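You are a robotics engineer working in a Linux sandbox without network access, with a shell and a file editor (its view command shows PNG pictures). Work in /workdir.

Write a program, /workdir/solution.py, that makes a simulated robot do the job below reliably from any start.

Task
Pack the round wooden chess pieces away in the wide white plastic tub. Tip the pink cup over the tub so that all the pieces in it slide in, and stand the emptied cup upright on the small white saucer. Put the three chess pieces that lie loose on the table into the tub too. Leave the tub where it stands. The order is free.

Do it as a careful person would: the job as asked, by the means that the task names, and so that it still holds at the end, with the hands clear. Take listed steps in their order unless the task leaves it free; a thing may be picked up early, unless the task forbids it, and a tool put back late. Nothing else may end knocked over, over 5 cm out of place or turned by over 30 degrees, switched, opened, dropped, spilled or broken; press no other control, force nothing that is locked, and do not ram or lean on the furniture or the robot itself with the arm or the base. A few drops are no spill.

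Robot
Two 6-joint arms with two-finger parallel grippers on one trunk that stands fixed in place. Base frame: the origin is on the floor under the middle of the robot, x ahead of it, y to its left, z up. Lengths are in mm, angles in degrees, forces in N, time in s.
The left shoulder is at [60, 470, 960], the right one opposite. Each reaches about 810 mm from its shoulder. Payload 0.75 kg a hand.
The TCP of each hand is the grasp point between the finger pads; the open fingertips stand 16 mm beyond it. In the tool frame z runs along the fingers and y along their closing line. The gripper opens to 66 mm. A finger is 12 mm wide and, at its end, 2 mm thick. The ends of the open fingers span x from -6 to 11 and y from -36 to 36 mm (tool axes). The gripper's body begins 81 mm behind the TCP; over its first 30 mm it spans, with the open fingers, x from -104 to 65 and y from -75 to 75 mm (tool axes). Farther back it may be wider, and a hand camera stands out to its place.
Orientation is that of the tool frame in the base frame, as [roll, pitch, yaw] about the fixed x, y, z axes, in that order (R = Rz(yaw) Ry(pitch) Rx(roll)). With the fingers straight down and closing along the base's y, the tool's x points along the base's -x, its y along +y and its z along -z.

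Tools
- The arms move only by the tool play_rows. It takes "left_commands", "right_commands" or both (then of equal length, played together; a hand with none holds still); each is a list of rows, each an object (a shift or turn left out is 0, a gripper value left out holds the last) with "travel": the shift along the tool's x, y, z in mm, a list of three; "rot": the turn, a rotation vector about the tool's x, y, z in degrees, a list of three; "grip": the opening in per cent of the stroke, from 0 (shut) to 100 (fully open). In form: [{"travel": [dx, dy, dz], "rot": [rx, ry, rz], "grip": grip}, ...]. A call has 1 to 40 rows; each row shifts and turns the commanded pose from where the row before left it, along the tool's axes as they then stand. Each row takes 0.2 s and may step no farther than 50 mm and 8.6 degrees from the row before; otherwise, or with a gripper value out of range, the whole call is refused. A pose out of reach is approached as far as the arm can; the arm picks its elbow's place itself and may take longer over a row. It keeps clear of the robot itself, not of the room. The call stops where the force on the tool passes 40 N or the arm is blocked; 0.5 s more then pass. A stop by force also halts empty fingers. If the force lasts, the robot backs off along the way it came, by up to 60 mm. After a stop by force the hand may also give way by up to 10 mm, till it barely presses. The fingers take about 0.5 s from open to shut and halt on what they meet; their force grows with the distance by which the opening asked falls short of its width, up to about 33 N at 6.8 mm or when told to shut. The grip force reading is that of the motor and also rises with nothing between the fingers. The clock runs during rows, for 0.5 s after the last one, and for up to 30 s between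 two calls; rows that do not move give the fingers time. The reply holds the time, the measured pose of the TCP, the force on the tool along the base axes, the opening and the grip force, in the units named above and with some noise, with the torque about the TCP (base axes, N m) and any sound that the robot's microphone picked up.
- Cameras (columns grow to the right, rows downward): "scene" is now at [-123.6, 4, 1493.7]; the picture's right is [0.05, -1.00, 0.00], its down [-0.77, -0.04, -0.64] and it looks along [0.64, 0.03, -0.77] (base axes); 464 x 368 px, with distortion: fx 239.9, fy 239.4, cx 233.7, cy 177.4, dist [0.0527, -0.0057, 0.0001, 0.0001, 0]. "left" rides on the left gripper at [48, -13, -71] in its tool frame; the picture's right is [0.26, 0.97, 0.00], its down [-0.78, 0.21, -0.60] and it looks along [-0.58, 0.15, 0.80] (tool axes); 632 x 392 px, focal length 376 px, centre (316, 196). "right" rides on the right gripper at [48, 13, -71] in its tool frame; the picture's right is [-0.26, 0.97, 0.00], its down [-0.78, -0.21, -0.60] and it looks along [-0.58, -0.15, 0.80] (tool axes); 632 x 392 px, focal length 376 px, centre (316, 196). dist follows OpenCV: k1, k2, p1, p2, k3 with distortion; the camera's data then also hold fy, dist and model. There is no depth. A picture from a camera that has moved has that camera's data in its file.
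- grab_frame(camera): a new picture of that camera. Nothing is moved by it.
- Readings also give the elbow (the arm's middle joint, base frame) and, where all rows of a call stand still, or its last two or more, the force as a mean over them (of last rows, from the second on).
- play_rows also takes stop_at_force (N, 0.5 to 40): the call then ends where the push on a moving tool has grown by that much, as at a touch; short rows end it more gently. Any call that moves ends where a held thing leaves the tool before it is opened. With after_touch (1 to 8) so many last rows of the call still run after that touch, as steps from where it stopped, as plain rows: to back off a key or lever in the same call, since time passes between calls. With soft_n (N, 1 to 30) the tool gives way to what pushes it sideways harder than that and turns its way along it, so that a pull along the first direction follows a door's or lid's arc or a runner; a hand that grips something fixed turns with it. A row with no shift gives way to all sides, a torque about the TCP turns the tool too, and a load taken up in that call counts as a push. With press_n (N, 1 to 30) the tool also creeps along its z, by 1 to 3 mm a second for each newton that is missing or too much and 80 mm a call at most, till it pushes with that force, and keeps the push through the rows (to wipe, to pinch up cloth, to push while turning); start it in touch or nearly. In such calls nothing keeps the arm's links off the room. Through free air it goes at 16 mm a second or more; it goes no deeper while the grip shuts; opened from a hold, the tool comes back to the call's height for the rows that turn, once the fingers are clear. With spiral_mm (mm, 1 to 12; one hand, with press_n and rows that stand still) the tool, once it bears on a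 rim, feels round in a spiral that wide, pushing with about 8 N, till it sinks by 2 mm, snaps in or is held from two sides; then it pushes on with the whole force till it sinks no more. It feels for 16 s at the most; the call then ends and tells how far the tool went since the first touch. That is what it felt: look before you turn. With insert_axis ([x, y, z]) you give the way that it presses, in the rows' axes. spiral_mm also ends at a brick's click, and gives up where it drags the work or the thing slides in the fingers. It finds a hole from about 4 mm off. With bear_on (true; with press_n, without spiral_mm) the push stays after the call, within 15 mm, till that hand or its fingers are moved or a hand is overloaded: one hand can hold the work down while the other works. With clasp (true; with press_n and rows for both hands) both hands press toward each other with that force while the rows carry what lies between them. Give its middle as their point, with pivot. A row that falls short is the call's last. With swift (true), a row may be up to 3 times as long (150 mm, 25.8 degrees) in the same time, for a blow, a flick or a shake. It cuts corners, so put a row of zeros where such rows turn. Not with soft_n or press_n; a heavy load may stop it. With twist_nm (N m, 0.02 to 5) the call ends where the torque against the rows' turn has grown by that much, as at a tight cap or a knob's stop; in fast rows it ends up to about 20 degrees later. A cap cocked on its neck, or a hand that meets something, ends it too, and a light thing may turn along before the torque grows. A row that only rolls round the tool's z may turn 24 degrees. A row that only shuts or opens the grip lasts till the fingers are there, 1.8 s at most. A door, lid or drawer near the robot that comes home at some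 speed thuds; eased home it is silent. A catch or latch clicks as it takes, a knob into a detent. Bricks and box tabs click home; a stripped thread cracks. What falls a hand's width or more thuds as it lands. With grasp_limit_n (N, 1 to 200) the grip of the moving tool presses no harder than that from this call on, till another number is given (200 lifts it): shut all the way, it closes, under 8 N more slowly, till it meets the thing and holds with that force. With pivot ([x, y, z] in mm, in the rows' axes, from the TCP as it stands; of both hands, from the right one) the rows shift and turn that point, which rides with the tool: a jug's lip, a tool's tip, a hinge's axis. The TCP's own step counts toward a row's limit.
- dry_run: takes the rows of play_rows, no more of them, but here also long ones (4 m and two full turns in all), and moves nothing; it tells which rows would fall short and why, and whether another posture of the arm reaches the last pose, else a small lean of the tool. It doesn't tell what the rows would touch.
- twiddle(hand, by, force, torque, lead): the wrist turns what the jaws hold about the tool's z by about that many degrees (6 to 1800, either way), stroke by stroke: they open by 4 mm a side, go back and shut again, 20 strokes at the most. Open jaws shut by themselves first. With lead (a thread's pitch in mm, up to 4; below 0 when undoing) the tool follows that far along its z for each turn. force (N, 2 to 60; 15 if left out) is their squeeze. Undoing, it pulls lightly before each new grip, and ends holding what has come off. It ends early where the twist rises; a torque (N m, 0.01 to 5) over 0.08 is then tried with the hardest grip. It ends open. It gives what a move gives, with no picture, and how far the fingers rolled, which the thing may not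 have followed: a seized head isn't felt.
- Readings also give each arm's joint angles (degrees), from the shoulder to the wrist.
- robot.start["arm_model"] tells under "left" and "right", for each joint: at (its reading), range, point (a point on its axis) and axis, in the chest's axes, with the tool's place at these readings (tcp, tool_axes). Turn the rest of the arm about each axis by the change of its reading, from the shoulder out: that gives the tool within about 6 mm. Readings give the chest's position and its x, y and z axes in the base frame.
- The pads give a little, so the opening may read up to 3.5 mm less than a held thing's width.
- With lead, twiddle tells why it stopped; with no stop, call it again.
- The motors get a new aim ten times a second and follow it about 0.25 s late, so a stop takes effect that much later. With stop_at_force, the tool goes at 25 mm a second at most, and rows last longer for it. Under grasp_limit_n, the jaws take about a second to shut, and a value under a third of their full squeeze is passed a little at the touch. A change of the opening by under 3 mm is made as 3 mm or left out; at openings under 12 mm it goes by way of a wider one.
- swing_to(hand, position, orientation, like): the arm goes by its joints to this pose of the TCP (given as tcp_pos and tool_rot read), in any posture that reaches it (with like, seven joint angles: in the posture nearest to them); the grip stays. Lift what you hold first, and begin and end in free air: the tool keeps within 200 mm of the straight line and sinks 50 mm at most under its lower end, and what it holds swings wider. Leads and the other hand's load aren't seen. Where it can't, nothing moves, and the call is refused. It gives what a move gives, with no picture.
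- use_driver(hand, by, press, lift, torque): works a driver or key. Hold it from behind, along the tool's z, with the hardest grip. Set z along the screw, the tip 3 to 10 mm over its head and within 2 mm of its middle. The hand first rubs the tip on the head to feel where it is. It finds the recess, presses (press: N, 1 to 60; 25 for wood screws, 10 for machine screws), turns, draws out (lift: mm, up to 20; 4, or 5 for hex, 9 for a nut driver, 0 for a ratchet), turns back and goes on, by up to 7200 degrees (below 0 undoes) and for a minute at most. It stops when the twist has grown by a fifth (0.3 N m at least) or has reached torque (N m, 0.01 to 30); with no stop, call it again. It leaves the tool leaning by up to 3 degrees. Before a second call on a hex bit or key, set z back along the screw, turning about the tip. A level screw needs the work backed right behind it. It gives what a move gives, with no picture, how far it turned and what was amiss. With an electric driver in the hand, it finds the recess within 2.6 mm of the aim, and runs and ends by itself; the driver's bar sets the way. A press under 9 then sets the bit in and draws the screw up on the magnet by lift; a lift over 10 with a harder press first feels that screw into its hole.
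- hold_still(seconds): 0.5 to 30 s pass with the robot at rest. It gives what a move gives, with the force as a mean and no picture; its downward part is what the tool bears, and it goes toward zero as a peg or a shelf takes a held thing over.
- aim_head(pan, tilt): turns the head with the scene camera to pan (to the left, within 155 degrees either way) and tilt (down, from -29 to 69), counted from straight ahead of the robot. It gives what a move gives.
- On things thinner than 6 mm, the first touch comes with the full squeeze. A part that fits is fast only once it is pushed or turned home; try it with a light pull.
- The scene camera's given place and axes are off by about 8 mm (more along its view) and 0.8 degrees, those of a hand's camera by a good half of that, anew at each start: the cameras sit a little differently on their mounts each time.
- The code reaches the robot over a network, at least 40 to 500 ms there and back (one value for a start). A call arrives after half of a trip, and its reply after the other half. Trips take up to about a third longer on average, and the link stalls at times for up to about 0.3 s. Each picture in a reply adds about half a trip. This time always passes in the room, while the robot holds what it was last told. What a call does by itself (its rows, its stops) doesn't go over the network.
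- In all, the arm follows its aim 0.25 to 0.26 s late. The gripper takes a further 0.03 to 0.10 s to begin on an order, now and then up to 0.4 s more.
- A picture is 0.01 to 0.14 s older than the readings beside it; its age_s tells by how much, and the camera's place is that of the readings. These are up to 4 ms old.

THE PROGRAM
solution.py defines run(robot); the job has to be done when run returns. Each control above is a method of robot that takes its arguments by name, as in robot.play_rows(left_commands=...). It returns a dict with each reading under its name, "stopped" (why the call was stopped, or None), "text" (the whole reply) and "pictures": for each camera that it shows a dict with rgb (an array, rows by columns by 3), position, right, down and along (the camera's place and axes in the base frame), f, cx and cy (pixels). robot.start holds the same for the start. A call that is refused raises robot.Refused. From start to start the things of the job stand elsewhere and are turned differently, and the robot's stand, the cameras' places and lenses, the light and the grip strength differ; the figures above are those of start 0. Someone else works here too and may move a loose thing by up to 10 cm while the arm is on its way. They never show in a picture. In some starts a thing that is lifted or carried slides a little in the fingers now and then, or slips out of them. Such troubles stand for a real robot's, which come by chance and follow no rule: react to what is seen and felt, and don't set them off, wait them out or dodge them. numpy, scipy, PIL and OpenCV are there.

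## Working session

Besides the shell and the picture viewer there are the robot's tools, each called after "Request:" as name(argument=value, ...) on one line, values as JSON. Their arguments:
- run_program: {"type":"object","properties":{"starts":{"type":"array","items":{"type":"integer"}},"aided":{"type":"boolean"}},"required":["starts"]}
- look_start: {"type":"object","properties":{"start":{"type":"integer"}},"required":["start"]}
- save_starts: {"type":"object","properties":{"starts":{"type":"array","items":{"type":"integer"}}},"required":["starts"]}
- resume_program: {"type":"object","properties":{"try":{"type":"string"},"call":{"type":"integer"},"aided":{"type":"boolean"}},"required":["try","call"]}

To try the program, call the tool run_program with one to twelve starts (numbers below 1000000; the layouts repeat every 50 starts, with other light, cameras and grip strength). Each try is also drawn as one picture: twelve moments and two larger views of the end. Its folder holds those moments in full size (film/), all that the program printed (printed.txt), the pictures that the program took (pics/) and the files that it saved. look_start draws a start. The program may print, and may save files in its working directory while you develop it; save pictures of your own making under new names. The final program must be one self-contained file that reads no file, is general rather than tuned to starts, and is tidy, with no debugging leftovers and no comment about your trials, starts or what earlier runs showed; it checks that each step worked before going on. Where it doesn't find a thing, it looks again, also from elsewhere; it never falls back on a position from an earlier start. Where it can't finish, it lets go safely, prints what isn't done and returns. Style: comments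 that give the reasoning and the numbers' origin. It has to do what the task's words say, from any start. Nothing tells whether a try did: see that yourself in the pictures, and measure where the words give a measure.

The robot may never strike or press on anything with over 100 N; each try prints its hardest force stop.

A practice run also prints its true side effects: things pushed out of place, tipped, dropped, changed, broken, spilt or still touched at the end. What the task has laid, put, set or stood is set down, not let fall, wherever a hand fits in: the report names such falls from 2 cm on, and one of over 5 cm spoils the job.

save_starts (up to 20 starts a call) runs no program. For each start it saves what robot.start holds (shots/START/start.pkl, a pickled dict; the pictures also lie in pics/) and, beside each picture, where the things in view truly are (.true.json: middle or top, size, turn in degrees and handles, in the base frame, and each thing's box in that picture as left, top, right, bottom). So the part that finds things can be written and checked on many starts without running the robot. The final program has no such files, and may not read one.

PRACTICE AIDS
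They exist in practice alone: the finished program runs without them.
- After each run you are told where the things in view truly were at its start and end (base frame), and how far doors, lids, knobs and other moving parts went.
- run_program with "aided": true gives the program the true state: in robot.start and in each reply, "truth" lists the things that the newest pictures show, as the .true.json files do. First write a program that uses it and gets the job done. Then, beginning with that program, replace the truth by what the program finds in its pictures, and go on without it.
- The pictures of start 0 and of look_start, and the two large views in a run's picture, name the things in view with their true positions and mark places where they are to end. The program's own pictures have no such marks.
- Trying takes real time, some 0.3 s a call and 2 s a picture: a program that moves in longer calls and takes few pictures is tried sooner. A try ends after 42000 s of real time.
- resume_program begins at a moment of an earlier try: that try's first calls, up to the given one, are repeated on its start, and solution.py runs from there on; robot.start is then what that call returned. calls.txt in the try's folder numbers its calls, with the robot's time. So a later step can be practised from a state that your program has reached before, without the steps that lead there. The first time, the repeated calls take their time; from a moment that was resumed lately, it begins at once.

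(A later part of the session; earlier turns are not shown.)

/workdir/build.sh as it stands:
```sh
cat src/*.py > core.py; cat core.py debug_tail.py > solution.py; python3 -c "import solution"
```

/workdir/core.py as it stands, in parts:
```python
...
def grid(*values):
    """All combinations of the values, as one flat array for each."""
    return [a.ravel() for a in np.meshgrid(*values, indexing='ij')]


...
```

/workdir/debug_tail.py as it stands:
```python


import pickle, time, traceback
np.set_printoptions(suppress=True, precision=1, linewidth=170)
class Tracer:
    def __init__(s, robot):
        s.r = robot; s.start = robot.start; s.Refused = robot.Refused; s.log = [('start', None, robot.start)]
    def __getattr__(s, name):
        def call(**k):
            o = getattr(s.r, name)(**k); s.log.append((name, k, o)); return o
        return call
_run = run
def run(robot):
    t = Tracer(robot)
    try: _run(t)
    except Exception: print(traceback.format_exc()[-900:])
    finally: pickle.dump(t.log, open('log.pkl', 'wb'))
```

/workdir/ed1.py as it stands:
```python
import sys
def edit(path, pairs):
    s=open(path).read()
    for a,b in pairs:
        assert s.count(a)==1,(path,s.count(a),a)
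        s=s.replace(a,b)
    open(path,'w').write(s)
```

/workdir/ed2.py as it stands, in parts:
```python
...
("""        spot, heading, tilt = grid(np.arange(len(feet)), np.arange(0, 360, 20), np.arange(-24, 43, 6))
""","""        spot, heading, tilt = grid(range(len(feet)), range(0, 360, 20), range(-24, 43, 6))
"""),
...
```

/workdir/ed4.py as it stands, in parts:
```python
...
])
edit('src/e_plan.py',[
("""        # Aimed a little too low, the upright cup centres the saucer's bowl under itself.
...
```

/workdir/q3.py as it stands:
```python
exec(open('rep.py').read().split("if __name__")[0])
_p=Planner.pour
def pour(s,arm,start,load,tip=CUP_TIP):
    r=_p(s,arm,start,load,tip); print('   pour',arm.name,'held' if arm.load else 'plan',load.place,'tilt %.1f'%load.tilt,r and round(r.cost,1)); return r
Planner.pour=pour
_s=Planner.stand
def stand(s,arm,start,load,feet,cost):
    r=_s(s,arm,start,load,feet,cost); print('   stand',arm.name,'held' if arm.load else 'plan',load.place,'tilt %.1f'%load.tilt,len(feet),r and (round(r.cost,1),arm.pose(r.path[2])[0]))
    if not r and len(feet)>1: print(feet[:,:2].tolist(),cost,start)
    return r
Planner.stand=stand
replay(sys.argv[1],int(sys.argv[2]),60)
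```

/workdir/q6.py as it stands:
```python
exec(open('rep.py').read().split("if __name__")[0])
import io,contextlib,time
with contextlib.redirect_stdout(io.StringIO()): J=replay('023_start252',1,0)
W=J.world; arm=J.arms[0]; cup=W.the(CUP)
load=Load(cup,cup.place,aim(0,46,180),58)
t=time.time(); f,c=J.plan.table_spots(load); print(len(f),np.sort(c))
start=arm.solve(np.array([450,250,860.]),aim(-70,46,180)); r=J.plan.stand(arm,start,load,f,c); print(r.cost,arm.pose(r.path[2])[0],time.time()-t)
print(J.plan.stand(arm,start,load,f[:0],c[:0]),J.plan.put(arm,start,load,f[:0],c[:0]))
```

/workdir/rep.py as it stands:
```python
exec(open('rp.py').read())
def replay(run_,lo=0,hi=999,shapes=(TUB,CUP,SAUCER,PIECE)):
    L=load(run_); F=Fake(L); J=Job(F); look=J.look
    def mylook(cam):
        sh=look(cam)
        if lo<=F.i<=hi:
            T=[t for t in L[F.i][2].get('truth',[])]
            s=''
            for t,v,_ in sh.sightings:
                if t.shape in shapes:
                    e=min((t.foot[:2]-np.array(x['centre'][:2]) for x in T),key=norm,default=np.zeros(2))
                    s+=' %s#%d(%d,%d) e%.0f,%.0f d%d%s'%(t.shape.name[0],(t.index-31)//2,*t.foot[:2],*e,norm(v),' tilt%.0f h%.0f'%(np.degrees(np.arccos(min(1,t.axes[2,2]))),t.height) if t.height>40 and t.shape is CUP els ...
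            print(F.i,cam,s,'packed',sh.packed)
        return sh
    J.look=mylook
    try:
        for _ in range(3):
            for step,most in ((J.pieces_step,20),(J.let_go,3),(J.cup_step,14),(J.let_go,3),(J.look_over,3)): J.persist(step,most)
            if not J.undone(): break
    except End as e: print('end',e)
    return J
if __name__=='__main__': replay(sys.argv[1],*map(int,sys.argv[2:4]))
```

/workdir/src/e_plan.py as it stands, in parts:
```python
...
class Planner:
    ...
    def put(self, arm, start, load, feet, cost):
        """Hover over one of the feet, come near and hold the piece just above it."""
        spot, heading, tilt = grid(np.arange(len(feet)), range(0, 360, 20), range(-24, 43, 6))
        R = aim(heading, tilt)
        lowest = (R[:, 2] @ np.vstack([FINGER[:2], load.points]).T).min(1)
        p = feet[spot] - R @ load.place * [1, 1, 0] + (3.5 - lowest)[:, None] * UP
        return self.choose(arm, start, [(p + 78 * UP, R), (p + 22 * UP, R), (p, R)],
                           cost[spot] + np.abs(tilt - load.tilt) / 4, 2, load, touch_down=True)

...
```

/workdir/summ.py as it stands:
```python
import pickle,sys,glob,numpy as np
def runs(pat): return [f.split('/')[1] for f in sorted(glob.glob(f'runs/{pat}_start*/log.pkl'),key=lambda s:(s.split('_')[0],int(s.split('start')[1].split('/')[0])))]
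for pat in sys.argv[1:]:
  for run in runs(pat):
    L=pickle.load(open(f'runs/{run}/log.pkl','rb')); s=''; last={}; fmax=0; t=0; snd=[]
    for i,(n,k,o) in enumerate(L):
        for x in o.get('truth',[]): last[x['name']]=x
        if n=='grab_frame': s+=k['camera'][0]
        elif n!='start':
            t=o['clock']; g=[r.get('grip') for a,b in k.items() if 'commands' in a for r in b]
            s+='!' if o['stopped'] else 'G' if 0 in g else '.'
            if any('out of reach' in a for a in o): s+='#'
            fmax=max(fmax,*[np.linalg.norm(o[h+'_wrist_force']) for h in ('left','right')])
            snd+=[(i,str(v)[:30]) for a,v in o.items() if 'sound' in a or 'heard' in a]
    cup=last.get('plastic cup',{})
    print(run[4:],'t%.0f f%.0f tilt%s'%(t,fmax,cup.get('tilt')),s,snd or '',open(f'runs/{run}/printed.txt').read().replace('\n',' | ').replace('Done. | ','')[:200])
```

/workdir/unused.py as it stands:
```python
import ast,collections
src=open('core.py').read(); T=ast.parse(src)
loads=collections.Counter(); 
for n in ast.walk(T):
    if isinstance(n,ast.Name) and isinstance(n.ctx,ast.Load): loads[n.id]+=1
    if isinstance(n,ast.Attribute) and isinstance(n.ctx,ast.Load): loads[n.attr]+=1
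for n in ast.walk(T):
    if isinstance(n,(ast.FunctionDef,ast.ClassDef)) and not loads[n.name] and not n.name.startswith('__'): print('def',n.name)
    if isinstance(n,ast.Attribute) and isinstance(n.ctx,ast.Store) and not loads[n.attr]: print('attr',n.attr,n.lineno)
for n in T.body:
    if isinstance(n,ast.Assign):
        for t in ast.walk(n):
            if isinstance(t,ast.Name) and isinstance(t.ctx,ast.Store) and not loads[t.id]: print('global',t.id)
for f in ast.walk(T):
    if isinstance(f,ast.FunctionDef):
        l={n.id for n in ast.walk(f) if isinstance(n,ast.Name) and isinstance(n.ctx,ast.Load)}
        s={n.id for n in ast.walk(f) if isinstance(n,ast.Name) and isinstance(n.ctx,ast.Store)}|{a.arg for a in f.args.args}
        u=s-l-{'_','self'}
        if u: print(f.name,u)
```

```bash
cd /workdir && grep -n "grid(range(len(feet))" src/e_plan.py && python - <<'E'
from ed1 import edit
edit('src/e_plan.py',[("grid(range(len(feet)), range(0, 360, 20), range(-24, 43, 6))","grid(np.arange(len(feet)), range(0, 360, 20), range(-24, 43, 6))")])
E
sh build.sh; python q6.py | tail -2; python q3.py 015_start76 18 | cut -c1-200; python moves.py 015_start76 | sed -n 21,32p | cut -c1-160
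```

```text
127:        spot, heading, tilt = grid(range(len(feet)), range(0, 360, 20), range(-24, 43, 6))
10.324562538636433 [337.5 -40.  760. ] 0.026134729385375977
None None
18 right  packed 1
19 left  t#2(631,-99) e2,0 d696 c#0(501,98) e1,-1 d508 s#1(315,20) e2,-1 d531 packed 0
   pour left plan [-0.  0. -0.] tilt -46.0 None
   pour left plan [ 0. -0. -0.] tilt -46.0 None
   pour left plan [ 0. -0.  0.] tilt -36.0 None
   pour left plan [0. 0. 0.] tilt -36.0 None
   pour left plan [-6.5 -0.   4.7] tilt -54.0 None
   pour left plan [-6.5  0.   4.7] tilt -54.0 None
   pour right plan [-6.5 -0.   4.7] tilt -54.0 15.2
   stand right plan [-6.5 -0.   4.7] tilt -54.0 1 (np.float64(12.0), array([315.2,  20.1, 783.7]))
   pour right plan [-6.5  0.   4.7] tilt -54.0 15.2
   stand right plan [-6.5  0.   4.7] tilt -54.0 1 (np.float64(6.3), array([315.2,  20.1, 783.7]))
22 right  s#1(314,20) e2,-1 d203 packed 0
24 right  c#0(501,99) e2,-1 d161 packed 0
end 25
19 grab left |  
20 play {'r': 4} t31.9 L[ 331  406 1010] w66 R[ 600 -123  759] w43  | red horse [ 602 -116  755] 
21 play {'r': 11} t35.0 L[ 331  406 1010] w66 R[339 -27 861] w66  |  
22 grab right |  
23 play {'r': 3} t36.9 L[ 331  406 1010] w66 R[481  49 831] w66  |  
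24 grab right |  
25 play {'l': 11, 'r': 11} t40.3 L[449 104 838] w66 R[ 331 -397 1009] w66  |  
26 grab left |  
27 play {'l': 6} t43.8 L[496  89 765] w58 R[ 329 -399 1009] w66  | cup [502  97 756] ; red adviser [502  98 756] ; red elephant [502  98 742] 
28 play {'l': 5} t45.6 L[410 113 808] w58 R[ 329 -399 1009] w66  | cup [414 122 798] ; red adviser [414 122 798] ; red elephant [414 122 784] 
29 grab left | red adviser [412 124 798] ; red elephant [412 124 784] 
30 play {'l': 3} t47.5 L[407 112 778] w58 R[ 329 -399 1009] w66  | cup [410 121 768] ; red adviser [410 121 768] ; red elephant [410 121 754] 
```

Request:
run_program(starts=[37,87,137,76,326,376,256,312], aided=true)

```text
start 37: the program ran to its end; ended at 79 s after 54 calls; force stops 0; side effects: none; picture: runs/026_start37/film.png
truly, at the start (base frame, mm): plastic cup middle [500.0, 200.0, 755.0], turned 90.0 degrees; coconut basin middle [605.0, -44.0, 760.0], turned -176.0 degrees; red adviser chess piece middle [500.0, 200.0, 755.0], turned 90.0 degrees; dipping dish middle [366.0, 114.0, 741.0], turned -161.0 degrees; black general chess piece middle [532.0, -235.0, 737.0], turned 76.0 degrees; black elephant chess piece middle [333.0, -122.0, 737.0], turned 149.0 degrees; red horse chess piece middle [302.0, 22.0, 737.0], turned -101.0 degrees
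truly, at the end (base frame, mm): plastic cup middle [367.0, 112.0, 767.0], turned 4.0 degrees; coconut basin middle [605.0, -44.0, 760.0], turned -176.0 degrees; red adviser chess piece middle [568.0, -76.0, 741.0], turned 146.0 degrees; red elephant chess piece middle [549.0, -47.0, 741.0], turned -14.0 degrees; dipping dish middle [367.0, 112.0, 741.0], turned -165.0 degrees; black general chess piece middle [612.0, -4.0, 741.0], turned 145.0 degrees; black elephant chess piece middle [604.0, -77.0, 741.0], turned -172.0 degrees; red horse chess piece middle [643.0, -19.0, 741.0], turned 118.0 degrees
Done.

start 87: the program ran to its end; ended at 65 s after 38 calls; force stops 0; side effects: none; picture: runs/026_start87/film.png
truly, at the start (base frame, mm): plastic cup middle [500.0, 200.0, 755.0], turned 90.0 degrees; coconut basin middle [605.0, -44.0, 760.0], turned -176.0 degrees; red adviser chess piece middle [500.0, 200.0, 755.0], turned 90.0 degrees; dipping dish middle [366.0, 114.0, 741.0], turned -161.0 degrees; black general chess piece middle [532.0, -235.0, 737.0], turned 76.0 degrees; black elephant chess piece middle [333.0, -122.0, 737.0], turned 149.0 degrees; red horse chess piece middle [302.0, 22.0, 737.0], turned -101.0 degrees
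truly, at the end (base frame, mm): plastic cup middle [365.0, 114.0, 768.0], turned 70.0 degrees; coconut basin middle [605.0, -44.0, 760.0], turned -176.0 degrees; red adviser chess piece middle [600.0, 16.0, 741.0], turned -58.0 degrees; red elephant chess piece middle [547.0, -41.0, 741.0], turned -35.0 degrees; dipping dish middle [365.0, 114.0, 741.0], turned -161.0 degrees; black general chess piece middle [622.0, -65.0, 741.0], turned 36.0 degrees; black elephant chess piece middle [579.0, -63.0, 741.0], turned -157.0 degrees; red horse chess piece middle [621.0, -26.0, 741.0], turned -61.0 degrees
Done.

start 137: the program ran to its end; ended at 71 s after 44 calls; force stops 0; side effects: none; picture: runs/026_start137/film.png
truly, at the start (base frame, mm): plastic cup middle [500.0, 200.0, 755.0], turned 90.0 degrees; coconut basin middle [605.0, -44.0, 760.0], turned -176.0 degrees; red adviser chess piece middle [500.0, 200.0, 755.0], turned 90.0 degrees; dipping dish middle [366.0, 114.0, 741.0], turned -161.0 degrees; black general chess piece middle [532.0, -235.0, 737.0], turned 76.0 degrees; black elephant chess piece middle [333.0, -122.0, 737.0], turned 149.0 degrees; red horse chess piece middle [302.0, 22.0, 737.0], turned -101.0 degrees
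truly, at the end (base frame, mm): plastic cup middle [365.0, 112.0, 768.0], turned 14.0 degrees; coconut basin middle [605.0, -44.0, 760.0], turned -176.0 degrees; red adviser chess piece middle [569.0, -26.0, 741.0], turned 146.0 degrees; red elephant chess piece middle [542.0, -25.0, 749.0], turned 75.0 degrees; dipping dish middle [365.0, 112.0, 741.0], turned -162.0 degrees; black general chess piece middle [589.0, -50.0, 755.0], turned 81.0 degrees; black elephant chess piece middle [588.0, -56.0, 741.0], turned -178.0 degrees; red horse chess piece middle [567.0, -90.0, 749.0], turned 149.0 degrees
Done.

start 76: the program ran to its end; ended at 65 s after 41 calls; force stops 0; side effects: none; picture: runs/026_start76/film.png
truly, at the start (base frame, mm): plastic cup middle [500.0, 100.0, 755.0], turned 90.0 degrees; coconut basin middle [630.0, -100.0, 760.0], turned 90.0 degrees; red adviser chess piece middle [500.0, 100.0, 755.0], turned 90.0 degrees; dipping dish middle [313.0, 21.0, 741.0], turned 119.0 degrees; black general chess piece middle [485.0, -279.0, 737.0], turned -18.0 degrees; black elephant chess piece middle [356.0, -117.0, 737.0], turned 131.0 degrees; red horse chess piece middle [486.0, 15.0, 737.0], turned 49.0 degrees
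truly, at the end (base frame, mm): plastic cup middle [313.0, 22.0, 768.0], turned 137.0 degrees; coconut basin middle [630.0, -100.0, 760.0], turned 90.0 degrees; red adviser chess piece middle [594.0, -82.0, 741.0], turned 42.0 degrees; red elephant chess piece middle [594.0, -59.0, 750.0], turned 47.0 degrees; dipping dish middle [313.0, 22.0, 741.0], turned 120.0 degrees; black general chess piece middle [583.0, -117.0, 741.0], turned -110.0 degrees; black elephant chess piece middle [629.0, -130.0, 741.0], turned -126.0 degrees; red horse chess piece middle [659.0, -92.0, 741.0], turned -178.0 degrees
Done.

start 326: the program ran to its end; ended at 56 s after 42 calls; force stops 0; side effects: none; picture: runs/026_start326/film.png
truly, at the start (base frame, mm): plastic cup middle [500.0, 100.0, 755.0], turned 90.0 degrees; coconut basin middle [630.0, -100.0, 760.0], turned 90.0 degrees; red adviser chess piece middle [500.0, 100.0, 755.0], turned 90.0 degrees; dipping dish middle [313.0, 21.0, 741.0], turned 119.0 degrees; black general chess piece middle [485.0, -279.0, 737.0], turned -18.0 degrees; black elephant chess piece middle [356.0, -117.0, 737.0], turned 131.0 degrees; red horse chess piece middle [486.0, 15.0, 737.0], turned 49.0 degrees
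truly, at the end (base frame, mm): plastic cup middle [314.0, 21.0, 768.0], turned 160.0 degrees; coconut basin middle [631.0, -99.0, 760.0], turned 90.0 degrees; red adviser chess piece middle [572.0, -96.0, 741.0], turned 80.0 degrees; red elephant chess piece middle [580.0, -64.0, 749.0], turned 147.0 degrees; dipping dish middle [314.0, 21.0, 741.0], turned 119.0 degrees; black general chess piece middle [605.0, -115.0, 741.0], turned -132.0 degrees; black elephant chess piece middle [598.0, -127.0, 755.0], turned -127.0 degrees; red horse chess piece middle [661.0, -96.0, 741.0], turned -177.0 degrees
Done.

start 376: the program ran to its end; ended at 51 s after 38 calls; force stops 0; side effects: none; picture: runs/026_start376/film.png
truly, at the start (base frame, mm): plastic cup middle [500.0, 100.0, 755.0], turned 90.0 degrees; coconut basin middle [630.0, -100.0, 760.0], turned 90.0 degrees; red adviser chess piece middle [500.0, 100.0, 755.0], turned 90.0 degrees; dipping dish middle [313.0, 21.0, 741.0], turned 119.0 degrees; black general chess piece middle [485.0, -279.0, 737.0], turned -18.0 degrees; black elephant chess piece middle [356.0, -117.0, 737.0], turned 131.0 degrees; red horse chess piece middle [486.0, 15.0, 737.0], turned 49.0 degrees
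truly, at the end (base frame, mm): plastic cup middle [313.0, 20.0, 767.0], turned 153.0 degrees; coconut basin middle [627.0, -97.0, 760.0], turned 89.0 degrees; red adviser chess piece middle [623.0, -39.0, 741.0], turned 17.0 degrees; red elephant chess piece middle [643.0, -68.0, 741.0], turned -47.0 degrees; dipping dish middle [313.0, 20.0, 741.0], turned 120.0 degrees; black general chess piece middle [586.0, -102.0, 741.0], turned 99.0 degrees; black elephant chess piece middle [610.0, -129.0, 741.0], turned 10.0 degrees; red horse chess piece middle [663.0, -100.0, 741.0], turned 22.0 degrees
Done.

start 256: the program ran to its end; ended at 62 s after 44 calls; force stops 0; side effects: none; picture: runs/026_start256/film.png
truly, at the start (base frame, mm): plastic cup middle [500.0, 300.0, 755.0], turned 90.0 degrees; coconut basin middle [597.0, 99.0, 760.0], turned -97.0 degrees; red adviser chess piece middle [500.0, 300.0, 755.0], turned 90.0 degrees; dipping dish middle [305.0, 181.0, 741.0], turned 76.0 degrees; black general chess piece middle [418.0, -151.0, 737.0], turned 129.0 degrees; black elephant chess piece middle [433.0, -82.0, 737.0], turned -101.0 degrees; red horse chess piece middle [354.0, 4.0, 737.0], turned 113.0 degrees
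truly, at the end (base frame, mm): plastic cup middle [303.0, 183.0, 768.0], turned 49.0 degrees; coconut basin middle [601.0, 103.0, 760.0], turned -97.0 degrees; red adviser chess piece middle [582.0, 75.0, 741.0], turned 101.0 degrees; red elephant chess piece middle [543.0, 100.0, 741.0], turned 28.0 degrees; dipping dish middle [303.0, 183.0, 741.0], turned 76.0 degrees; black general chess piece middle [615.0, 74.0, 741.0], turned 145.0 degrees; black elephant chess piece middle [615.0, 128.0, 741.0], turned -76.0 degrees; red horse chess piece middle [555.0, 133.0, 741.0], turned 6.0 degrees
Done.

start 312: the program ran to its end; ended at 57 s after 40 calls; force stops 0; side effects: none; picture: runs/026_start312/film.png
truly, at the start (base frame, mm): plastic cup middle [500.0, -300.0, 755.0], turned -90.0 degrees; coconut basin middle [370.0, -100.0, 760.0], turned -90.0 degrees; red adviser chess piece middle [500.0, -300.0, 755.0], turned -90.0 degrees; red elephant chess piece middle [500.0, -300.0, 741.0], turned -90.0 degrees; dipping dish middle [703.0, -293.0, 741.0], turned -126.0 degrees; black general chess piece middle [416.0, 106.0, 737.0], turned 142.0 degrees; black elephant chess piece middle [502.0, 78.0, 737.0], turned -75.0 degrees; red horse chess piece middle [569.0, 27.0, 737.0], turned 163.0 degrees; detergent tablet middle [230.0, -140.0, 743.0], turned -90.0 degrees; detergent tablet middle [230.0, -60.0, 743.0], turned -90.0 degrees; detergent tablet middle [230.0, -100.0, 743.0], turned -90.0 degrees; detergent tablet tray middle [230.0, -100.0, 737.0], turned -90.0 degrees; folding table middle [450.0, -100.0, 365.0], turned -90.0 degrees
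truly, at the end (base frame, mm): plastic cup middle [703.0, -293.0, 767.0], turned -92.0 degrees; coconut basin middle [372.0, -100.0, 760.0], turned -88.0 degrees; red adviser chess piece middle [345.0, -152.0, 741.0], turned 167.0 degrees; red elephant chess piece middle [332.0, -102.0, 741.0], turned -93.0 degrees; dipping dish middle [703.0, -293.0, 741.0], turned -126.0 degrees; black general chess piece middle [352.0, -77.0, 741.0], turned 111.0 degrees; black elephant chess piece middle [382.0, -130.0, 741.0], turned -107.0 degrees; red horse chess piece middle [398.0, -86.0, 741.0], turned 121.0 degrees; detergent tablet middle [230.0, -140.0, 743.0], turned -90.0 degrees; detergent tablet middle [230.0, -100.0, 743.0], turned -90.0 degrees; detergent tablet tray middle [230.0, -100.0, 737.0], turned -90.0 degrees; detergent tablet middle [230.0, -60.0, 743.0], turned -90.0 degrees
Done.
```

```bash
cd /workdir && python summ.py 026 | cut -c1-200; python g1.py 026 | head -14 | cut -c1-120; python q3.py 026_start37 22 | cut -c1-160; python moves.py 026_start37 | sed -n 26,56p | cut -c1-200
```

```text
start37 t78 f25 tilt0 .rG.rl..rG.rl..rG.r..lG.l..l.r.rG.rl.lr..r.rG.lr..r.sr  
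start76 t64 f34 tilt1 .r.rG.rl..rG.rl..s.rG.r..r.rG.rl.lr..r.sr  
start87 t63 f27 tilt0 .rG.rl..rG.rl..rG.rl..l.lG.lr.rl..l.sl [(30, 'thud, thud')] 
start137 t70 f33 tilt1 .rG.rl..rG.r..rG.r..l.lG.l..l.rG.rl.lr..r.sr  
start256 t62 f31 tilt3 .llG.l..l.lG.lr..rG..lG.lr..l.lG.l.rsl..l.sl  
start312 t56 f32 tilt0 .llG.l..lG.lr..r.lG.lr..r.rG.r.lsr..r.sr  
start326 t55 f33 tilt0 .r.rG.rl..rG.rl..s.rG.rl..r.rG.rl.lr..r.sr  
start376 t50 f33 tilt0 .rG.r..rG.rl..rG.rl..r.rG.rl.lsr..r.sr  
10 run i arm width force width2 | ahead side up | moved ahead side | tilt tilt2 tool
026_start137  32 right 55.7 12.5 55.7 |   0.9   4.5   4.8 |  0.0  0.0 | 0 0 46
026_start37   33 right 56.2 9.5 55.9 |  -0.5   2.2  -0.6 |  0.4  0.9 | 0 4 46
026_start76   29 right 57.0 9.4 57.0 |   1.2   0.2  -3.9 |  0.0  0.0 | 0 1 54
026_start256  32 left  57.0 11.4 57.0 |  -3.2  -7.7  -3.2 | -0.4  0.9 | 0 1 46
026_start87   26 left  57.6 11.8 57.6 |   0.9   5.4  -8.9 |  0.9  0.5 | 0 0 54
026_start326  30 right 57.6 10.8 57.6 |  -0.9  -1.1  -4.4 |  1.4 -0.4 | 0 0 54
026_start376  25 right 58.1 10.7 58.1 |  -1.1  -2.6  -5.3 |  2.2  0.1 | 0 1 54
026_start137  24 left  58.3 10.2 57.6 |  -5.9   4.1  -0.1 |  1.0 -1.0 | 0 1 46
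026_start37   23 left  58.5 10.0 58.1 |  -3.5   1.5   1.5 |  1.0  2.0 | 0 7 46
026_start312  28 right 58.6 10.7 58.6 |  -1.7  -2.5   0.8 |  0.9  1.1 | 0 0 46
026_start376  25 right 58.1 10.7 58.1 |  -1.1  -2.6  -5.3 |  2.2  0.1 | 0 1 54
026_start137  24 left  58.3 10.2 57.6 |  -5.9   4.1  -0.1 |  1.0 -1.0 | 0 1 46
026_start37   23 left  58.5 10.0 58.1 |  -3.5   1.5   1.5 |  1.0  2.0 | 0 7 46
   pour left plan [ 0.  0. -0.] tilt -46.0 None
   pour left plan [ 0.  0. -0.] tilt -46.0 None
   pour left plan [-0. -0.  0.] tilt -36.0 None
   pour left plan [0. 0. 0.] tilt -36.0 None
   pour left plan [-6.5 -0.   4.7] tilt -54.0 None
   pour left plan [-6.5  0.   4.7] tilt -54.0 None
   pour left plan [0. 0. 0.] tilt -26.0 None
   pour left plan [ 0. -0.  0.] tilt -26.0 None
22 left  c#0(504,199) e4,-1 d176 packed 0
   pour left held [ 1.8  0.  -1.7] tilt -46.0 None
   pour left held [ 1.8  0.  -1.7] tilt -46.0 None
   stand left held [ 1.8  0.  -1.7] tilt -46.0 37 (np.float64(11.1), array([374.9, -39.9, 760.8]))
25 left  packed 0
   stand left held [-5.2  0.5  0.5] tilt -40.0 37 (np.float64(10.5), array([378.3, -41.8, 766.9]))
28 left  c#6(374,-39) e3,0 d180 packed 0
   pour left plan [-0.  0. -0.] tilt -46.0 None
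   pour left plan [-0.  0. -0.] tilt -46.0 None
   pour right plan [-0.  0. -0.] tilt -46.0 None
   pour right plan [-0. -0.  0.] tilt -46.0 20.6
   stand right plan [-0. -0.  0.] tilt -46.0 1 (np.float64(8.4), array([370.4, 112.9, 775.1]))
30 right  s#1(369,111) e4,-2 d202 packed 0
32 right  c#6(374,-41) e3,-2 d159 packed 0
   pour right held [-1.9  0.  -1.7] tilt -45.9 20.6
35 right  packed 0
36 left  t#2(611,-45) e3,-2 d646 s#1(369,111) e4,-2 d465 packed 0
   pour right held [-0.6 -0.7 -2.2] tilt -42.3 16.9
   stand right held [-0.6 -0.7 -2.2] tilt -42.3 1 (np.float64(9.0), array([370.6, 113.7, 773.8]))
38 left  t#2(610,-45) e6,-2 d646 s#1(369,112) e3,0 d468 packed 0
39 right  packed 0
   stand right held [ 2.7 -0.9 -6.6] tilt -37.0 1 (np.float64(2.7), array([371.1, 113.7, 771.5]))
42 right  c#7(372,110) e6,-4 d169 tilt8 h47 s#1(370,111) e4,-2 d199 packed 0
   stand left plan [-5.8 -0.   5.6] tilt -46.0 1 (np.float64(1.8), array([370. , 111.6, 782.8]))
   stand left plan [-5.8  0.   5.6] tilt -46.0 1 (np.float64(1.3), array([370. , 111.6, 782.8]))
   stand right plan [-5.8 -0.   5.6] tilt -46.0 1 (np.float64(3.5), array([370. , 111.6, 782.8]))
   stand right plan [-5.8  0.   5.6] tilt -46.0 1 (np.float64(1.9), array([370. , 111.6, 782.8]))
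44 right  c#7(372,111) e7,-3 d169 tilt8 h47 s#1(369,111) e4,-2 d194 packed 0
   stand right held [-4.4 -0.   3. ] tilt -45.9 1 (np.float64(1.8), array([370.1, 112.4, 780.1]))
47 left  t#2(610,-44) e6,-1 d628 s#1(369,111) e5,-1 d468 packed 0
48 right  packed 0
   stand right held [-1.7 -0.8  3. ] tilt -43.7 1 (np.float64(1.8), array([370.1, 111. , 778.2]))
51 right  c#8(370,110) e4,-2 d177 tilt3 h47 s#1(369,111) e2,-0 d206 packed 0
53 scene  c#8(370,110) e4,-2 d906 tilt3 h47 packed 0
54 right  t#2(611,-44) e6,-1 d568 c#8(369,111) e3,-0 d643 tilt0 h47 packed 0
24 play {'l': 10} t36.4 L[374 -39 798] w58 R[ 329 -402 1009] w66  | cup [371 -38 788] tilt7 ; red adviser [364 -33 787] tilt7 ; red elephant [366 -35 773] tilt7 
25 grab left |  
26 play {'l': 4} t38.2 L[377 -39 777] w58 R[ 329 -402 1009] w66  | cup [372 -38 767] ; red adviser [365 -34 767] ; red elephant [365 -34 753] 
27 play {'l': 9} t40.7 L[335  -8 841] w66 R[ 328 -402 1009] w66  | cup [371 -40 755] ; red adviser [365 -37 755] ; red elephant [365 -37 741] 
28 grab left |  
29 play {'l': 10, 'r': 10} t43.7 L[ 326  401 1007] w66 R[368  62 857] w66  |  
30 grab right |  
31 play {'r': 2} t45.1 L[ 326  402 1007] w66 R[393 -80 830] w66  |  
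32 grab right |  
33 play {'r': 7} t48.3 L[ 325  402 1007] w66 R[369 -38 764] w56  |  
34 play {'r': 10} t51.5 L[ 325  402 1007] w66 R[608 -43 863] w56  | cup [608 -44 856] tilt4 ; red adviser [608 -38 857] tilt4 ; red elephant [609 -36 843] tilt4 
35 grab right |  
36 grab left |  
37 play {'r': 33} t59.5 L[ 324  402 1007] w66 R[366 112 815] w55  | cup [367 112 813] tilt6 ; red adviser [568 -76 741] tilt180 ; red elephant [549 -47 741] ; black elephant [604 -77 741] 
38 grab left |  
39 grab right |  
40 play {'r': 3} t61.4 L[ 324  402 1007] w66 R[366 112 780] w55  | cup [367 112 778] tilt1 
41 play {'r': 9} t63.9 L[ 324  402 1007] w66 R[364  64 853] w66  | cup [366 114 767] tilt5 
42 grab right |  
43 play {'r': 2} t65.3 L[ 324  402 1007] w66 R[359  68 853] w66  |  
44 grab right |  
45 play {'r': 7} t68.1 L[ 324  402 1007] w66 R[363 114 780] w60  |  
46 play {'r': 4} t70.1 L[ 324  402 1007] w66 R[361 111 821] w60  | cup [362 112 809] tilt5 ; dish [364 113 741] 
47 grab left |  
48 grab right |  
49 play {'r': 3} t72.3 L[ 323  402 1007] w66 R[367 110 785] w60  | cup [367 111 774] tilt1 
50 play {'r': 9} t75.0 L[ 323  403 1007] w66 R[366  58 858] w66  | cup [367 112 767] ; dish [367 112 741] 
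51 grab right |  
52 play {'r': 10} t78.2 L[ 323  403 1008] w66 R[ 326 -400 1011] w66  |  
53 grab scene |  
54 grab right |  
```

```bash
cd /workdir && sh build.sh; cp core.py solution.py; cp core.py core_027.py; python unused.py; awk 'length>100' solution.py; wc -l solution.py; grep -n -E "pickle|open\(|truth|trial|start [0-9]|TEST|debug|imwrite" solution.py; tail -14 solution.py
```

```text
def run
1659 solution.py
            ('the cup is not seen to be emptied', not self.emptied),
            ('the cup is not seen to stand upright on the saucer', not self.cup_stands())) if is_so]


def run(robot):
    job = Job(robot)
    for _ in range(3):      # the later rounds mend what the last look finds amiss
        for step, most in ((job.pieces_step, 20), (job.let_go, 3), (job.cup_step, 14),
                           (job.let_go, 3), (job.look_over, 3)):
            job.persist(step, most)
        if not job.undone():
            print('Done.')
            return
    print('Not done:', '; '.join(job.undone()))
```

Request:
run_program(starts=[40,41,42,43,44,45,46,47,48,49], aided=false)

```text
start 40: the program ran to its end; ended at 58 s after 42 calls; force stops 0; side effects: none; picture: runs/027_start40/film.png
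truly, at the start (base frame, mm): plastic cup middle [400.0, 250.0, 755.0], turned 90.0 degrees; coconut basin middle [495.0, 23.0, 760.0], turned 80.0 degrees; red adviser chess piece middle [400.0, 250.0, 755.0], turned 90.0 degrees; red elephant chess piece middle [400.0, 250.0, 741.0], turned 90.0 degrees; dipping dish middle [255.0, 208.0, 741.0], turned -169.0 degrees; black general chess piece middle [391.0, -261.0, 737.0], turned -38.0 degrees; black elephant chess piece middle [236.0, -151.0, 737.0], turned 123.0 degrees; red horse chess piece middle [234.0, 22.0, 737.0], turned -58.0 degrees; folding table middle [450.0, 50.0, 365.0], turned 90.0 degrees
truly, at the end (base frame, mm): plastic cup middle [257.0, 208.0, 768.0], turned 55.0 degrees; coconut basin middle [495.0, 23.0, 760.0], turned 81.0 degrees; red adviser chess piece middle [463.0, 15.0, 741.0], turned 94.0 degrees; red elephant chess piece middle [460.0, 75.0, 750.0], turned -57.0 degrees; dipping dish middle [257.0, 208.0, 741.0], turned -169.0 degrees; black general chess piece middle [491.0, -8.0, 741.0], turned -81.0 degrees; black elephant chess piece middle [532.0, 22.0, 741.0], turned 4.0 degrees; red horse chess piece middle [483.0, 76.0, 741.0], turned 60.0 degrees
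Done.

start 41: the program ran to its end; ended at 59 s after 44 calls; force stops 0; side effects: none; picture: runs/027_start41/film.png
truly, at the start (base frame, mm): plastic cup middle [400.0, 150.0, 755.0], turned 90.0 degrees; coconut basin middle [530.0, -50.0, 760.0], turned 90.0 degrees; red adviser chess piece middle [400.0, 150.0, 755.0], turned 90.0 degrees; dipping dish middle [300.0, -58.0, 741.0], turned -68.0 degrees; black general chess piece middle [493.0, -273.0, 737.0], turned 140.0 degrees; black elephant chess piece middle [388.0, -160.0, 737.0], turned -26.0 degrees; red horse chess piece middle [255.0, -153.0, 737.0], turned 107.0 degrees; detergent tablet middle [670.0, -90.0, 743.0], turned 90.0 degrees
truly, at the end (base frame, mm): plastic cup middle [298.0, -58.0, 768.0], turned 158.0 degrees; coconut basin middle [530.0, -50.0, 760.0], turned 90.0 degrees; red adviser chess piece middle [482.0, -90.0, 747.0], turned 102.0 degrees; red elephant chess piece middle [473.0, -45.0, 741.0], turned 57.0 degrees; dipping dish middle [298.0, -58.0, 741.0], turned -64.0 degrees; black general chess piece middle [516.0, -23.0, 741.0], turned 80.0 degrees; black elephant chess piece middle [509.0, -71.0, 741.0], turned 14.0 degrees; red horse chess piece middle [557.0, -67.0, 741.0], turned 108.0 degrees
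Done.

start 42: the program ran to its end; ended at 76 s after 43 calls; force stops 0; side effects: none; picture: runs/027_start42/film.png
truly, at the start (base frame, mm): plastic cup middle [450.0, 150.0, 755.0], turned 90.0 degrees; coconut basin middle [580.0, -50.0, 760.0], turned 90.0 degrees; red adviser chess piece middle [450.0, 150.0, 755.0], turned 90.0 degrees; dipping dish middle [256.0, -17.0, 741.0], turned 44.0 degrees; black general chess piece middle [631.0, -199.0, 737.0], turned -105.0 degrees; black elephant chess piece middle [308.0, -257.0, 737.0], turned 165.0 degrees; red horse chess piece middle [443.0, -125.0, 737.0], turned 80.0 degrees
truly, at the end (base frame, mm): plastic cup middle [257.0, -17.0, 768.0], turned 84.0 degrees; coconut basin middle [580.0, -50.0, 760.0], turned 90.0 degrees; red adviser chess piece middle [537.0, -20.0, 741.0], turned 38.0 degrees; red elephant chess piece middle [534.0, -3.0, 755.0], turned 81.0 degrees; dipping dish middle [257.0, -17.0, 741.0], turned 44.0 degrees; black general chess piece middle [607.0, -85.0, 741.0], turned -11.0 degrees; black elephant chess piece middle [609.0, -32.0, 741.0], turned -51.0 degrees; red horse chess piece middle [560.0, -82.0, 741.0], turned -71.0 degrees
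Done.

start 43: the program ran to its end; ended at 56 s after 39 calls; force stops 0; side effects: none; picture: runs/027_start43/film.png
truly, at the start (base frame, mm): plastic cup middle [450.0, 200.0, 755.0], turned 90.0 degrees; coconut basin middle [556.0, -13.0, 760.0], turned 173.0 degrees; red adviser chess piece middle [450.0, 200.0, 755.0], turned 90.0 degrees; dipping dish middle [276.0, 1.0, 741.0], turned 30.0 degrees; black general chess piece middle [521.0, -285.0, 737.0], turned -142.0 degrees; black elephant chess piece middle [388.0, -159.0, 737.0], turned -26.0 degrees; red horse chess piece middle [310.0, -121.0, 737.0], turned 50.0 degrees
truly, at the end (base frame, mm): plastic cup middle [275.0, 3.0, 767.0], turned 87.0 degrees; coconut basin middle [556.0, -13.0, 760.0], turned 173.0 degrees; red adviser chess piece middle [503.0, 7.0, 741.0], turned 49.0 degrees; red elephant chess piece middle [519.0, -22.0, 749.0], turned 12.0 degrees; dipping dish middle [275.0, 3.0, 741.0], turned 31.0 degrees; black general chess piece middle [533.0, 8.0, 741.0], turned -129.0 degrees; black elephant chess piece middle [577.0, -10.0, 741.0], turned 94.0 degrees; red horse chess piece middle [541.0, -40.0, 741.0], turned -88.0 degrees
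Done.

start 44: the program ran to its end; ended at 57 s after 36 calls; force stops 0; side effects: none; picture: runs/027_start44/film.png
truly, at the start (base frame, mm): plastic cup middle [450.0, 250.0, 755.0], turned 90.0 degrees; coconut basin middle [555.0, 58.0, 760.0], turned -168.0 degrees; red adviser chess piece middle [450.0, 250.0, 755.0], turned 90.0 degrees; red elephant chess piece middle [450.0, 250.0, 741.0], turned 90.0 degrees; dipping dish middle [270.0, 183.0, 741.0], turned -98.0 degrees; black general chess piece middle [554.0, -240.0, 737.0], turned 61.0 degrees; black elephant chess piece middle [318.0, 41.0, 737.0], turned -177.0 degrees; red horse chess piece middle [290.0, 89.0, 737.0], turned -85.0 degrees
truly, at the end (base frame, mm): plastic cup middle [269.0, 182.0, 768.0], turned 39.0 degrees; coconut basin middle [554.0, 58.0, 760.0], turned -168.0 degrees; red adviser chess piece middle [491.0, 50.0, 749.0], turned -2.0 degrees; red elephant chess piece middle [494.0, 80.0, 749.0], turned -38.0 degrees; dipping dish middle [269.0, 182.0, 741.0], turned -97.0 degrees; black general chess piece middle [552.0, 62.0, 749.0], turned -6.0 degrees; black elephant chess piece middle [536.0, 31.0, 741.0], turned -133.0 degrees; red horse chess piece middle [541.0, 87.0, 741.0], turned 94.0 degrees
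Done.

start 45: the program ran to its end; ended at 60 s after 39 calls; force stops 0; side effects: none; picture: runs/027_start45/film.png
truly, at the start (base frame, mm): plastic cup middle [500.0, 200.0, 755.0], turned 90.0 degrees; coconut basin middle [591.0, -11.0, 760.0], turned 79.0 degrees; red adviser chess piece middle [500.0, 200.0, 755.0], turned 90.0 degrees; dipping dish middle [290.0, 170.0, 741.0], turned -54.0 degrees; black general chess piece middle [578.0, -213.0, 737.0], turned -36.0 degrees; black elephant chess piece middle [450.0, -184.0, 737.0], turned 75.0 degrees; red horse chess piece middle [310.0, 36.0, 737.0], turned 71.0 degrees
truly, at the end (base frame, mm): plastic cup middle [288.0, 174.0, 768.0], turned 34.0 degrees; coconut basin middle [591.0, -11.0, 760.0], turned 79.0 degrees; red adviser chess piece middle [573.0, 26.0, 741.0], turned 67.0 degrees; red elephant chess piece middle [540.0, 10.0, 749.0], turned 11.0 degrees; dipping dish middle [288.0, 174.0, 741.0], turned -52.0 degrees; black general chess piece middle [561.0, -24.0, 769.0], turned -2.0 degrees; black elephant chess piece middle [569.0, -17.0, 741.0], turned -168.0 degrees; red horse chess piece middle [569.0, -18.0, 755.0], turned 21.0 degrees
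Done.

start 46: the program ran to its end; ended at 66 s after 39 calls; force stops 0; side effects: none; picture: runs/027_start46/film.png
truly, at the start (base frame, mm): plastic cup middle [400.0, 200.0, 755.0], turned 90.0 degrees; coconut basin middle [499.0, -20.0, 760.0], turned 9.0 degrees; red adviser chess piece middle [400.0, 200.0, 755.0], turned 90.0 degrees; red elephant chess piece middle [400.0, 200.0, 741.0], turned 90.0 degrees; dipping dish middle [237.0, 98.0, 741.0], turned 45.0 degrees; black general chess piece middle [393.0, -196.0, 737.0], turned -61.0 degrees; black elephant chess piece middle [232.0, -24.0, 737.0], turned -3.0 degrees; red horse chess piece middle [306.0, -20.0, 737.0], turned 91.0 degrees
truly, at the end (base frame, mm): plastic cup middle [239.0, 98.0, 768.0], turned 66.0 degrees; coconut basin middle [498.0, -22.0, 760.0], turned 9.0 degrees; red adviser chess piece middle [439.0, -7.0, 747.0], turned 73.0 degrees; red elephant chess piece middle [510.0, -27.0, 741.0], turned 68.0 degrees; dipping dish middle [239.0, 97.0, 741.0], turned 45.0 degrees; black general chess piece middle [529.0, -2.0, 741.0], turned 30.0 degrees; black elephant chess piece middle [468.0, 6.0, 741.0], turned -97.0 degrees; red horse chess piece middle [482.0, -47.0, 741.0], turned 73.0 degrees
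Done.

start 47: the program ran to its end; ended at 59 s after 39 calls; force stops 0; side effects: none; picture: runs/027_start47/film.png
truly, at the start (base frame, mm): plastic cup middle [450.0, 250.0, 755.0], turned 90.0 degrees; coconut basin middle [549.0, 12.0, 760.0], turned -83.0 degrees; red adviser chess piece middle [450.0, 250.0, 755.0], turned 90.0 degrees; dipping dish middle [293.0, 139.0, 741.0], turned 141.0 degrees; black general chess piece middle [397.0, -193.0, 737.0], turned 75.0 degrees; black elephant chess piece middle [339.0, -118.0, 737.0], turned 46.0 degrees; red horse chess piece middle [355.0, 29.0, 737.0], turned -160.0 degrees; folding table middle [500.0, 50.0, 365.0], turned 90.0 degrees
truly, at the end (base frame, mm): plastic cup middle [290.0, 142.0, 767.0], turned 64.0 degrees; coconut basin middle [549.0, 12.0, 760.0], turned -83.0 degrees; red adviser chess piece middle [507.0, 59.0, 747.0], turned 129.0 degrees; red elephant chess piece middle [539.0, 8.0, 749.0], turned -124.0 degrees; dipping dish middle [290.0, 142.0, 741.0], turned 142.0 degrees; black general chess piece middle [580.0, 16.0, 741.0], turned 76.0 degrees; black elephant chess piece middle [534.0, -16.0, 741.0], turned -29.0 degrees; red horse chess piece middle [537.0, 65.0, 741.0], turned 20.0 degrees
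Done.

start 48: the program ran to its end; ended at 66 s after 45 calls; force stops 0; side effects: none; picture: runs/027_start48/film.png
truly, at the start (base frame, mm): plastic cup middle [450.0, 250.0, 755.0], turned 90.0 degrees; coconut basin middle [580.0, 50.0, 760.0], turned 90.0 degrees; red adviser chess piece middle [450.0, 250.0, 755.0], turned 90.0 degrees; dipping dish middle [319.0, 198.0, 741.0], turned -65.0 degrees; black general chess piece middle [537.0, -187.0, 737.0], turned -177.0 degrees; black elephant chess piece middle [431.0, -181.0, 737.0], turned -120.0 degrees; red horse chess piece middle [399.0, 56.0, 737.0], turned 77.0 degrees
truly, at the end (base frame, mm): plastic cup middle [320.0, 199.0, 767.0], turned 55.0 degrees; coconut basin middle [581.0, 50.0, 760.0], turned 90.0 degrees; red adviser chess piece middle [553.0, 40.0, 741.0], turned 53.0 degrees; red elephant chess piece middle [545.0, 51.0, 755.0], turned 69.0 degrees; dipping dish middle [319.0, 199.0, 741.0], turned -65.0 degrees; black general chess piece middle [582.0, 14.0, 741.0], turned -8.0 degrees; black elephant chess piece middle [584.0, 66.0, 741.0], turned 176.0 degrees; red horse chess piece middle [542.0, 81.0, 741.0], turned 66.0 degrees
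Done.

start 49: the program ran to its end; ended at 63 s after 44 calls; force stops 0; side effects: none; picture: runs/027_start49/film.png
truly, at the start (base frame, mm): plastic cup middle [400.0, 250.0, 755.0], turned 90.0 degrees; coconut basin middle [530.0, 50.0, 760.0], turned 90.0 degrees; red adviser chess piece middle [400.0, 250.0, 755.0], turned 90.0 degrees; red elephant chess piece middle [400.0, 250.0, 741.0], turned 90.0 degrees; dipping dish middle [246.0, 274.0, 741.0], turned 147.0 degrees; black general chess piece middle [417.0, -167.0, 737.0], turned 27.0 degrees; black elephant chess piece middle [355.0, -19.0, 737.0], turned 97.0 degrees; red horse chess piece middle [389.0, -73.0, 737.0], turned -6.0 degrees; folding table middle [450.0, 50.0, 365.0], turned 90.0 degrees
truly, at the end (base frame, mm): plastic cup middle [247.0, 274.0, 767.0], turned 66.0 degrees; coconut basin middle [530.0, 50.0, 760.0], turned 90.0 degrees; red adviser chess piece middle [479.0, 85.0, 748.0], turned 55.0 degrees; red elephant chess piece middle [507.0, 51.0, 755.0], turned 68.0 degrees; dipping dish middle [247.0, 274.0, 741.0], turned 146.0 degrees; black general chess piece middle [514.0, 29.0, 741.0], turned 40.0 degrees; black elephant chess piece middle [501.0, 62.0, 741.0], turned 104.0 degrees; red horse chess piece middle [548.0, 75.0, 741.0], turned 58.0 degrees
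Done.
```

```bash
cd /workdir && cmp solution.py core_027.py && echo same && wc -l solution.py && python3 -c "import ast;ast.parse(open('solution.py').read());print('parses')" && grep -nE "open\(|pickle|truth|np\.load|imread|imwrite|\.save\(" solution.py; ls runs | grep 027; for d in runs/027_start4*; do echo "== $d"; cat $d/printed.txt; done
```

```text
same
1659 solution.py
parses
027_start40
027_start41
027_start42
027_start43
027_start44
027_start45
027_start46
027_start47
027_start48
027_start49
== runs/027_start40
Done.
== runs/027_start41
Done.
== runs/027_start42
Done.
== runs/027_start43
Done.
== runs/027_start44
Done.
== runs/027_start45
Done.
== runs/027_start46
Done.
== runs/027_start47
Done.
== runs/027_start48
Done.
== runs/027_start49
Done.
```

View /workdir/runs/027_start45/film.png

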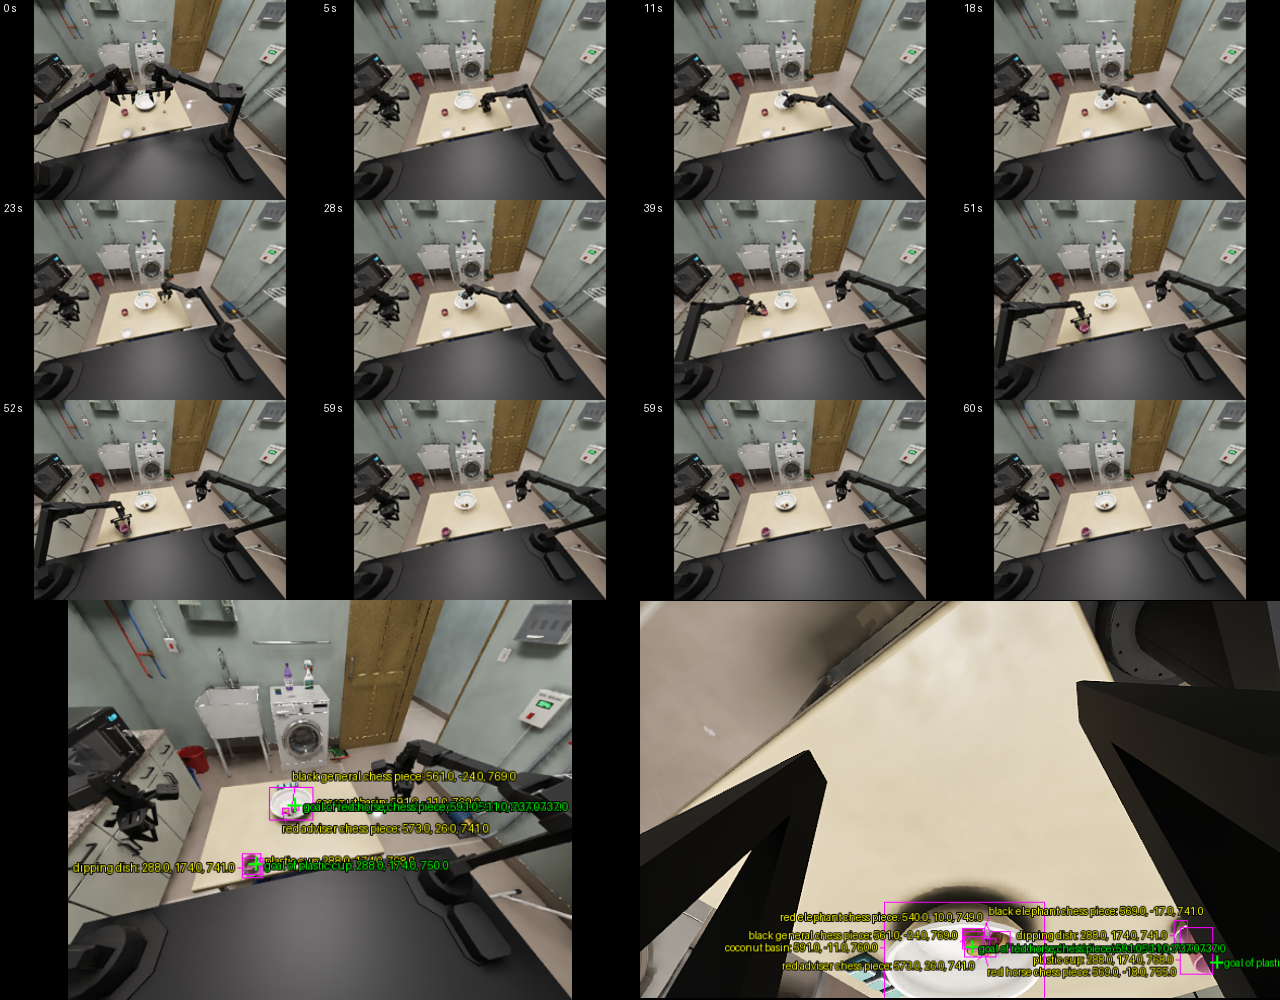

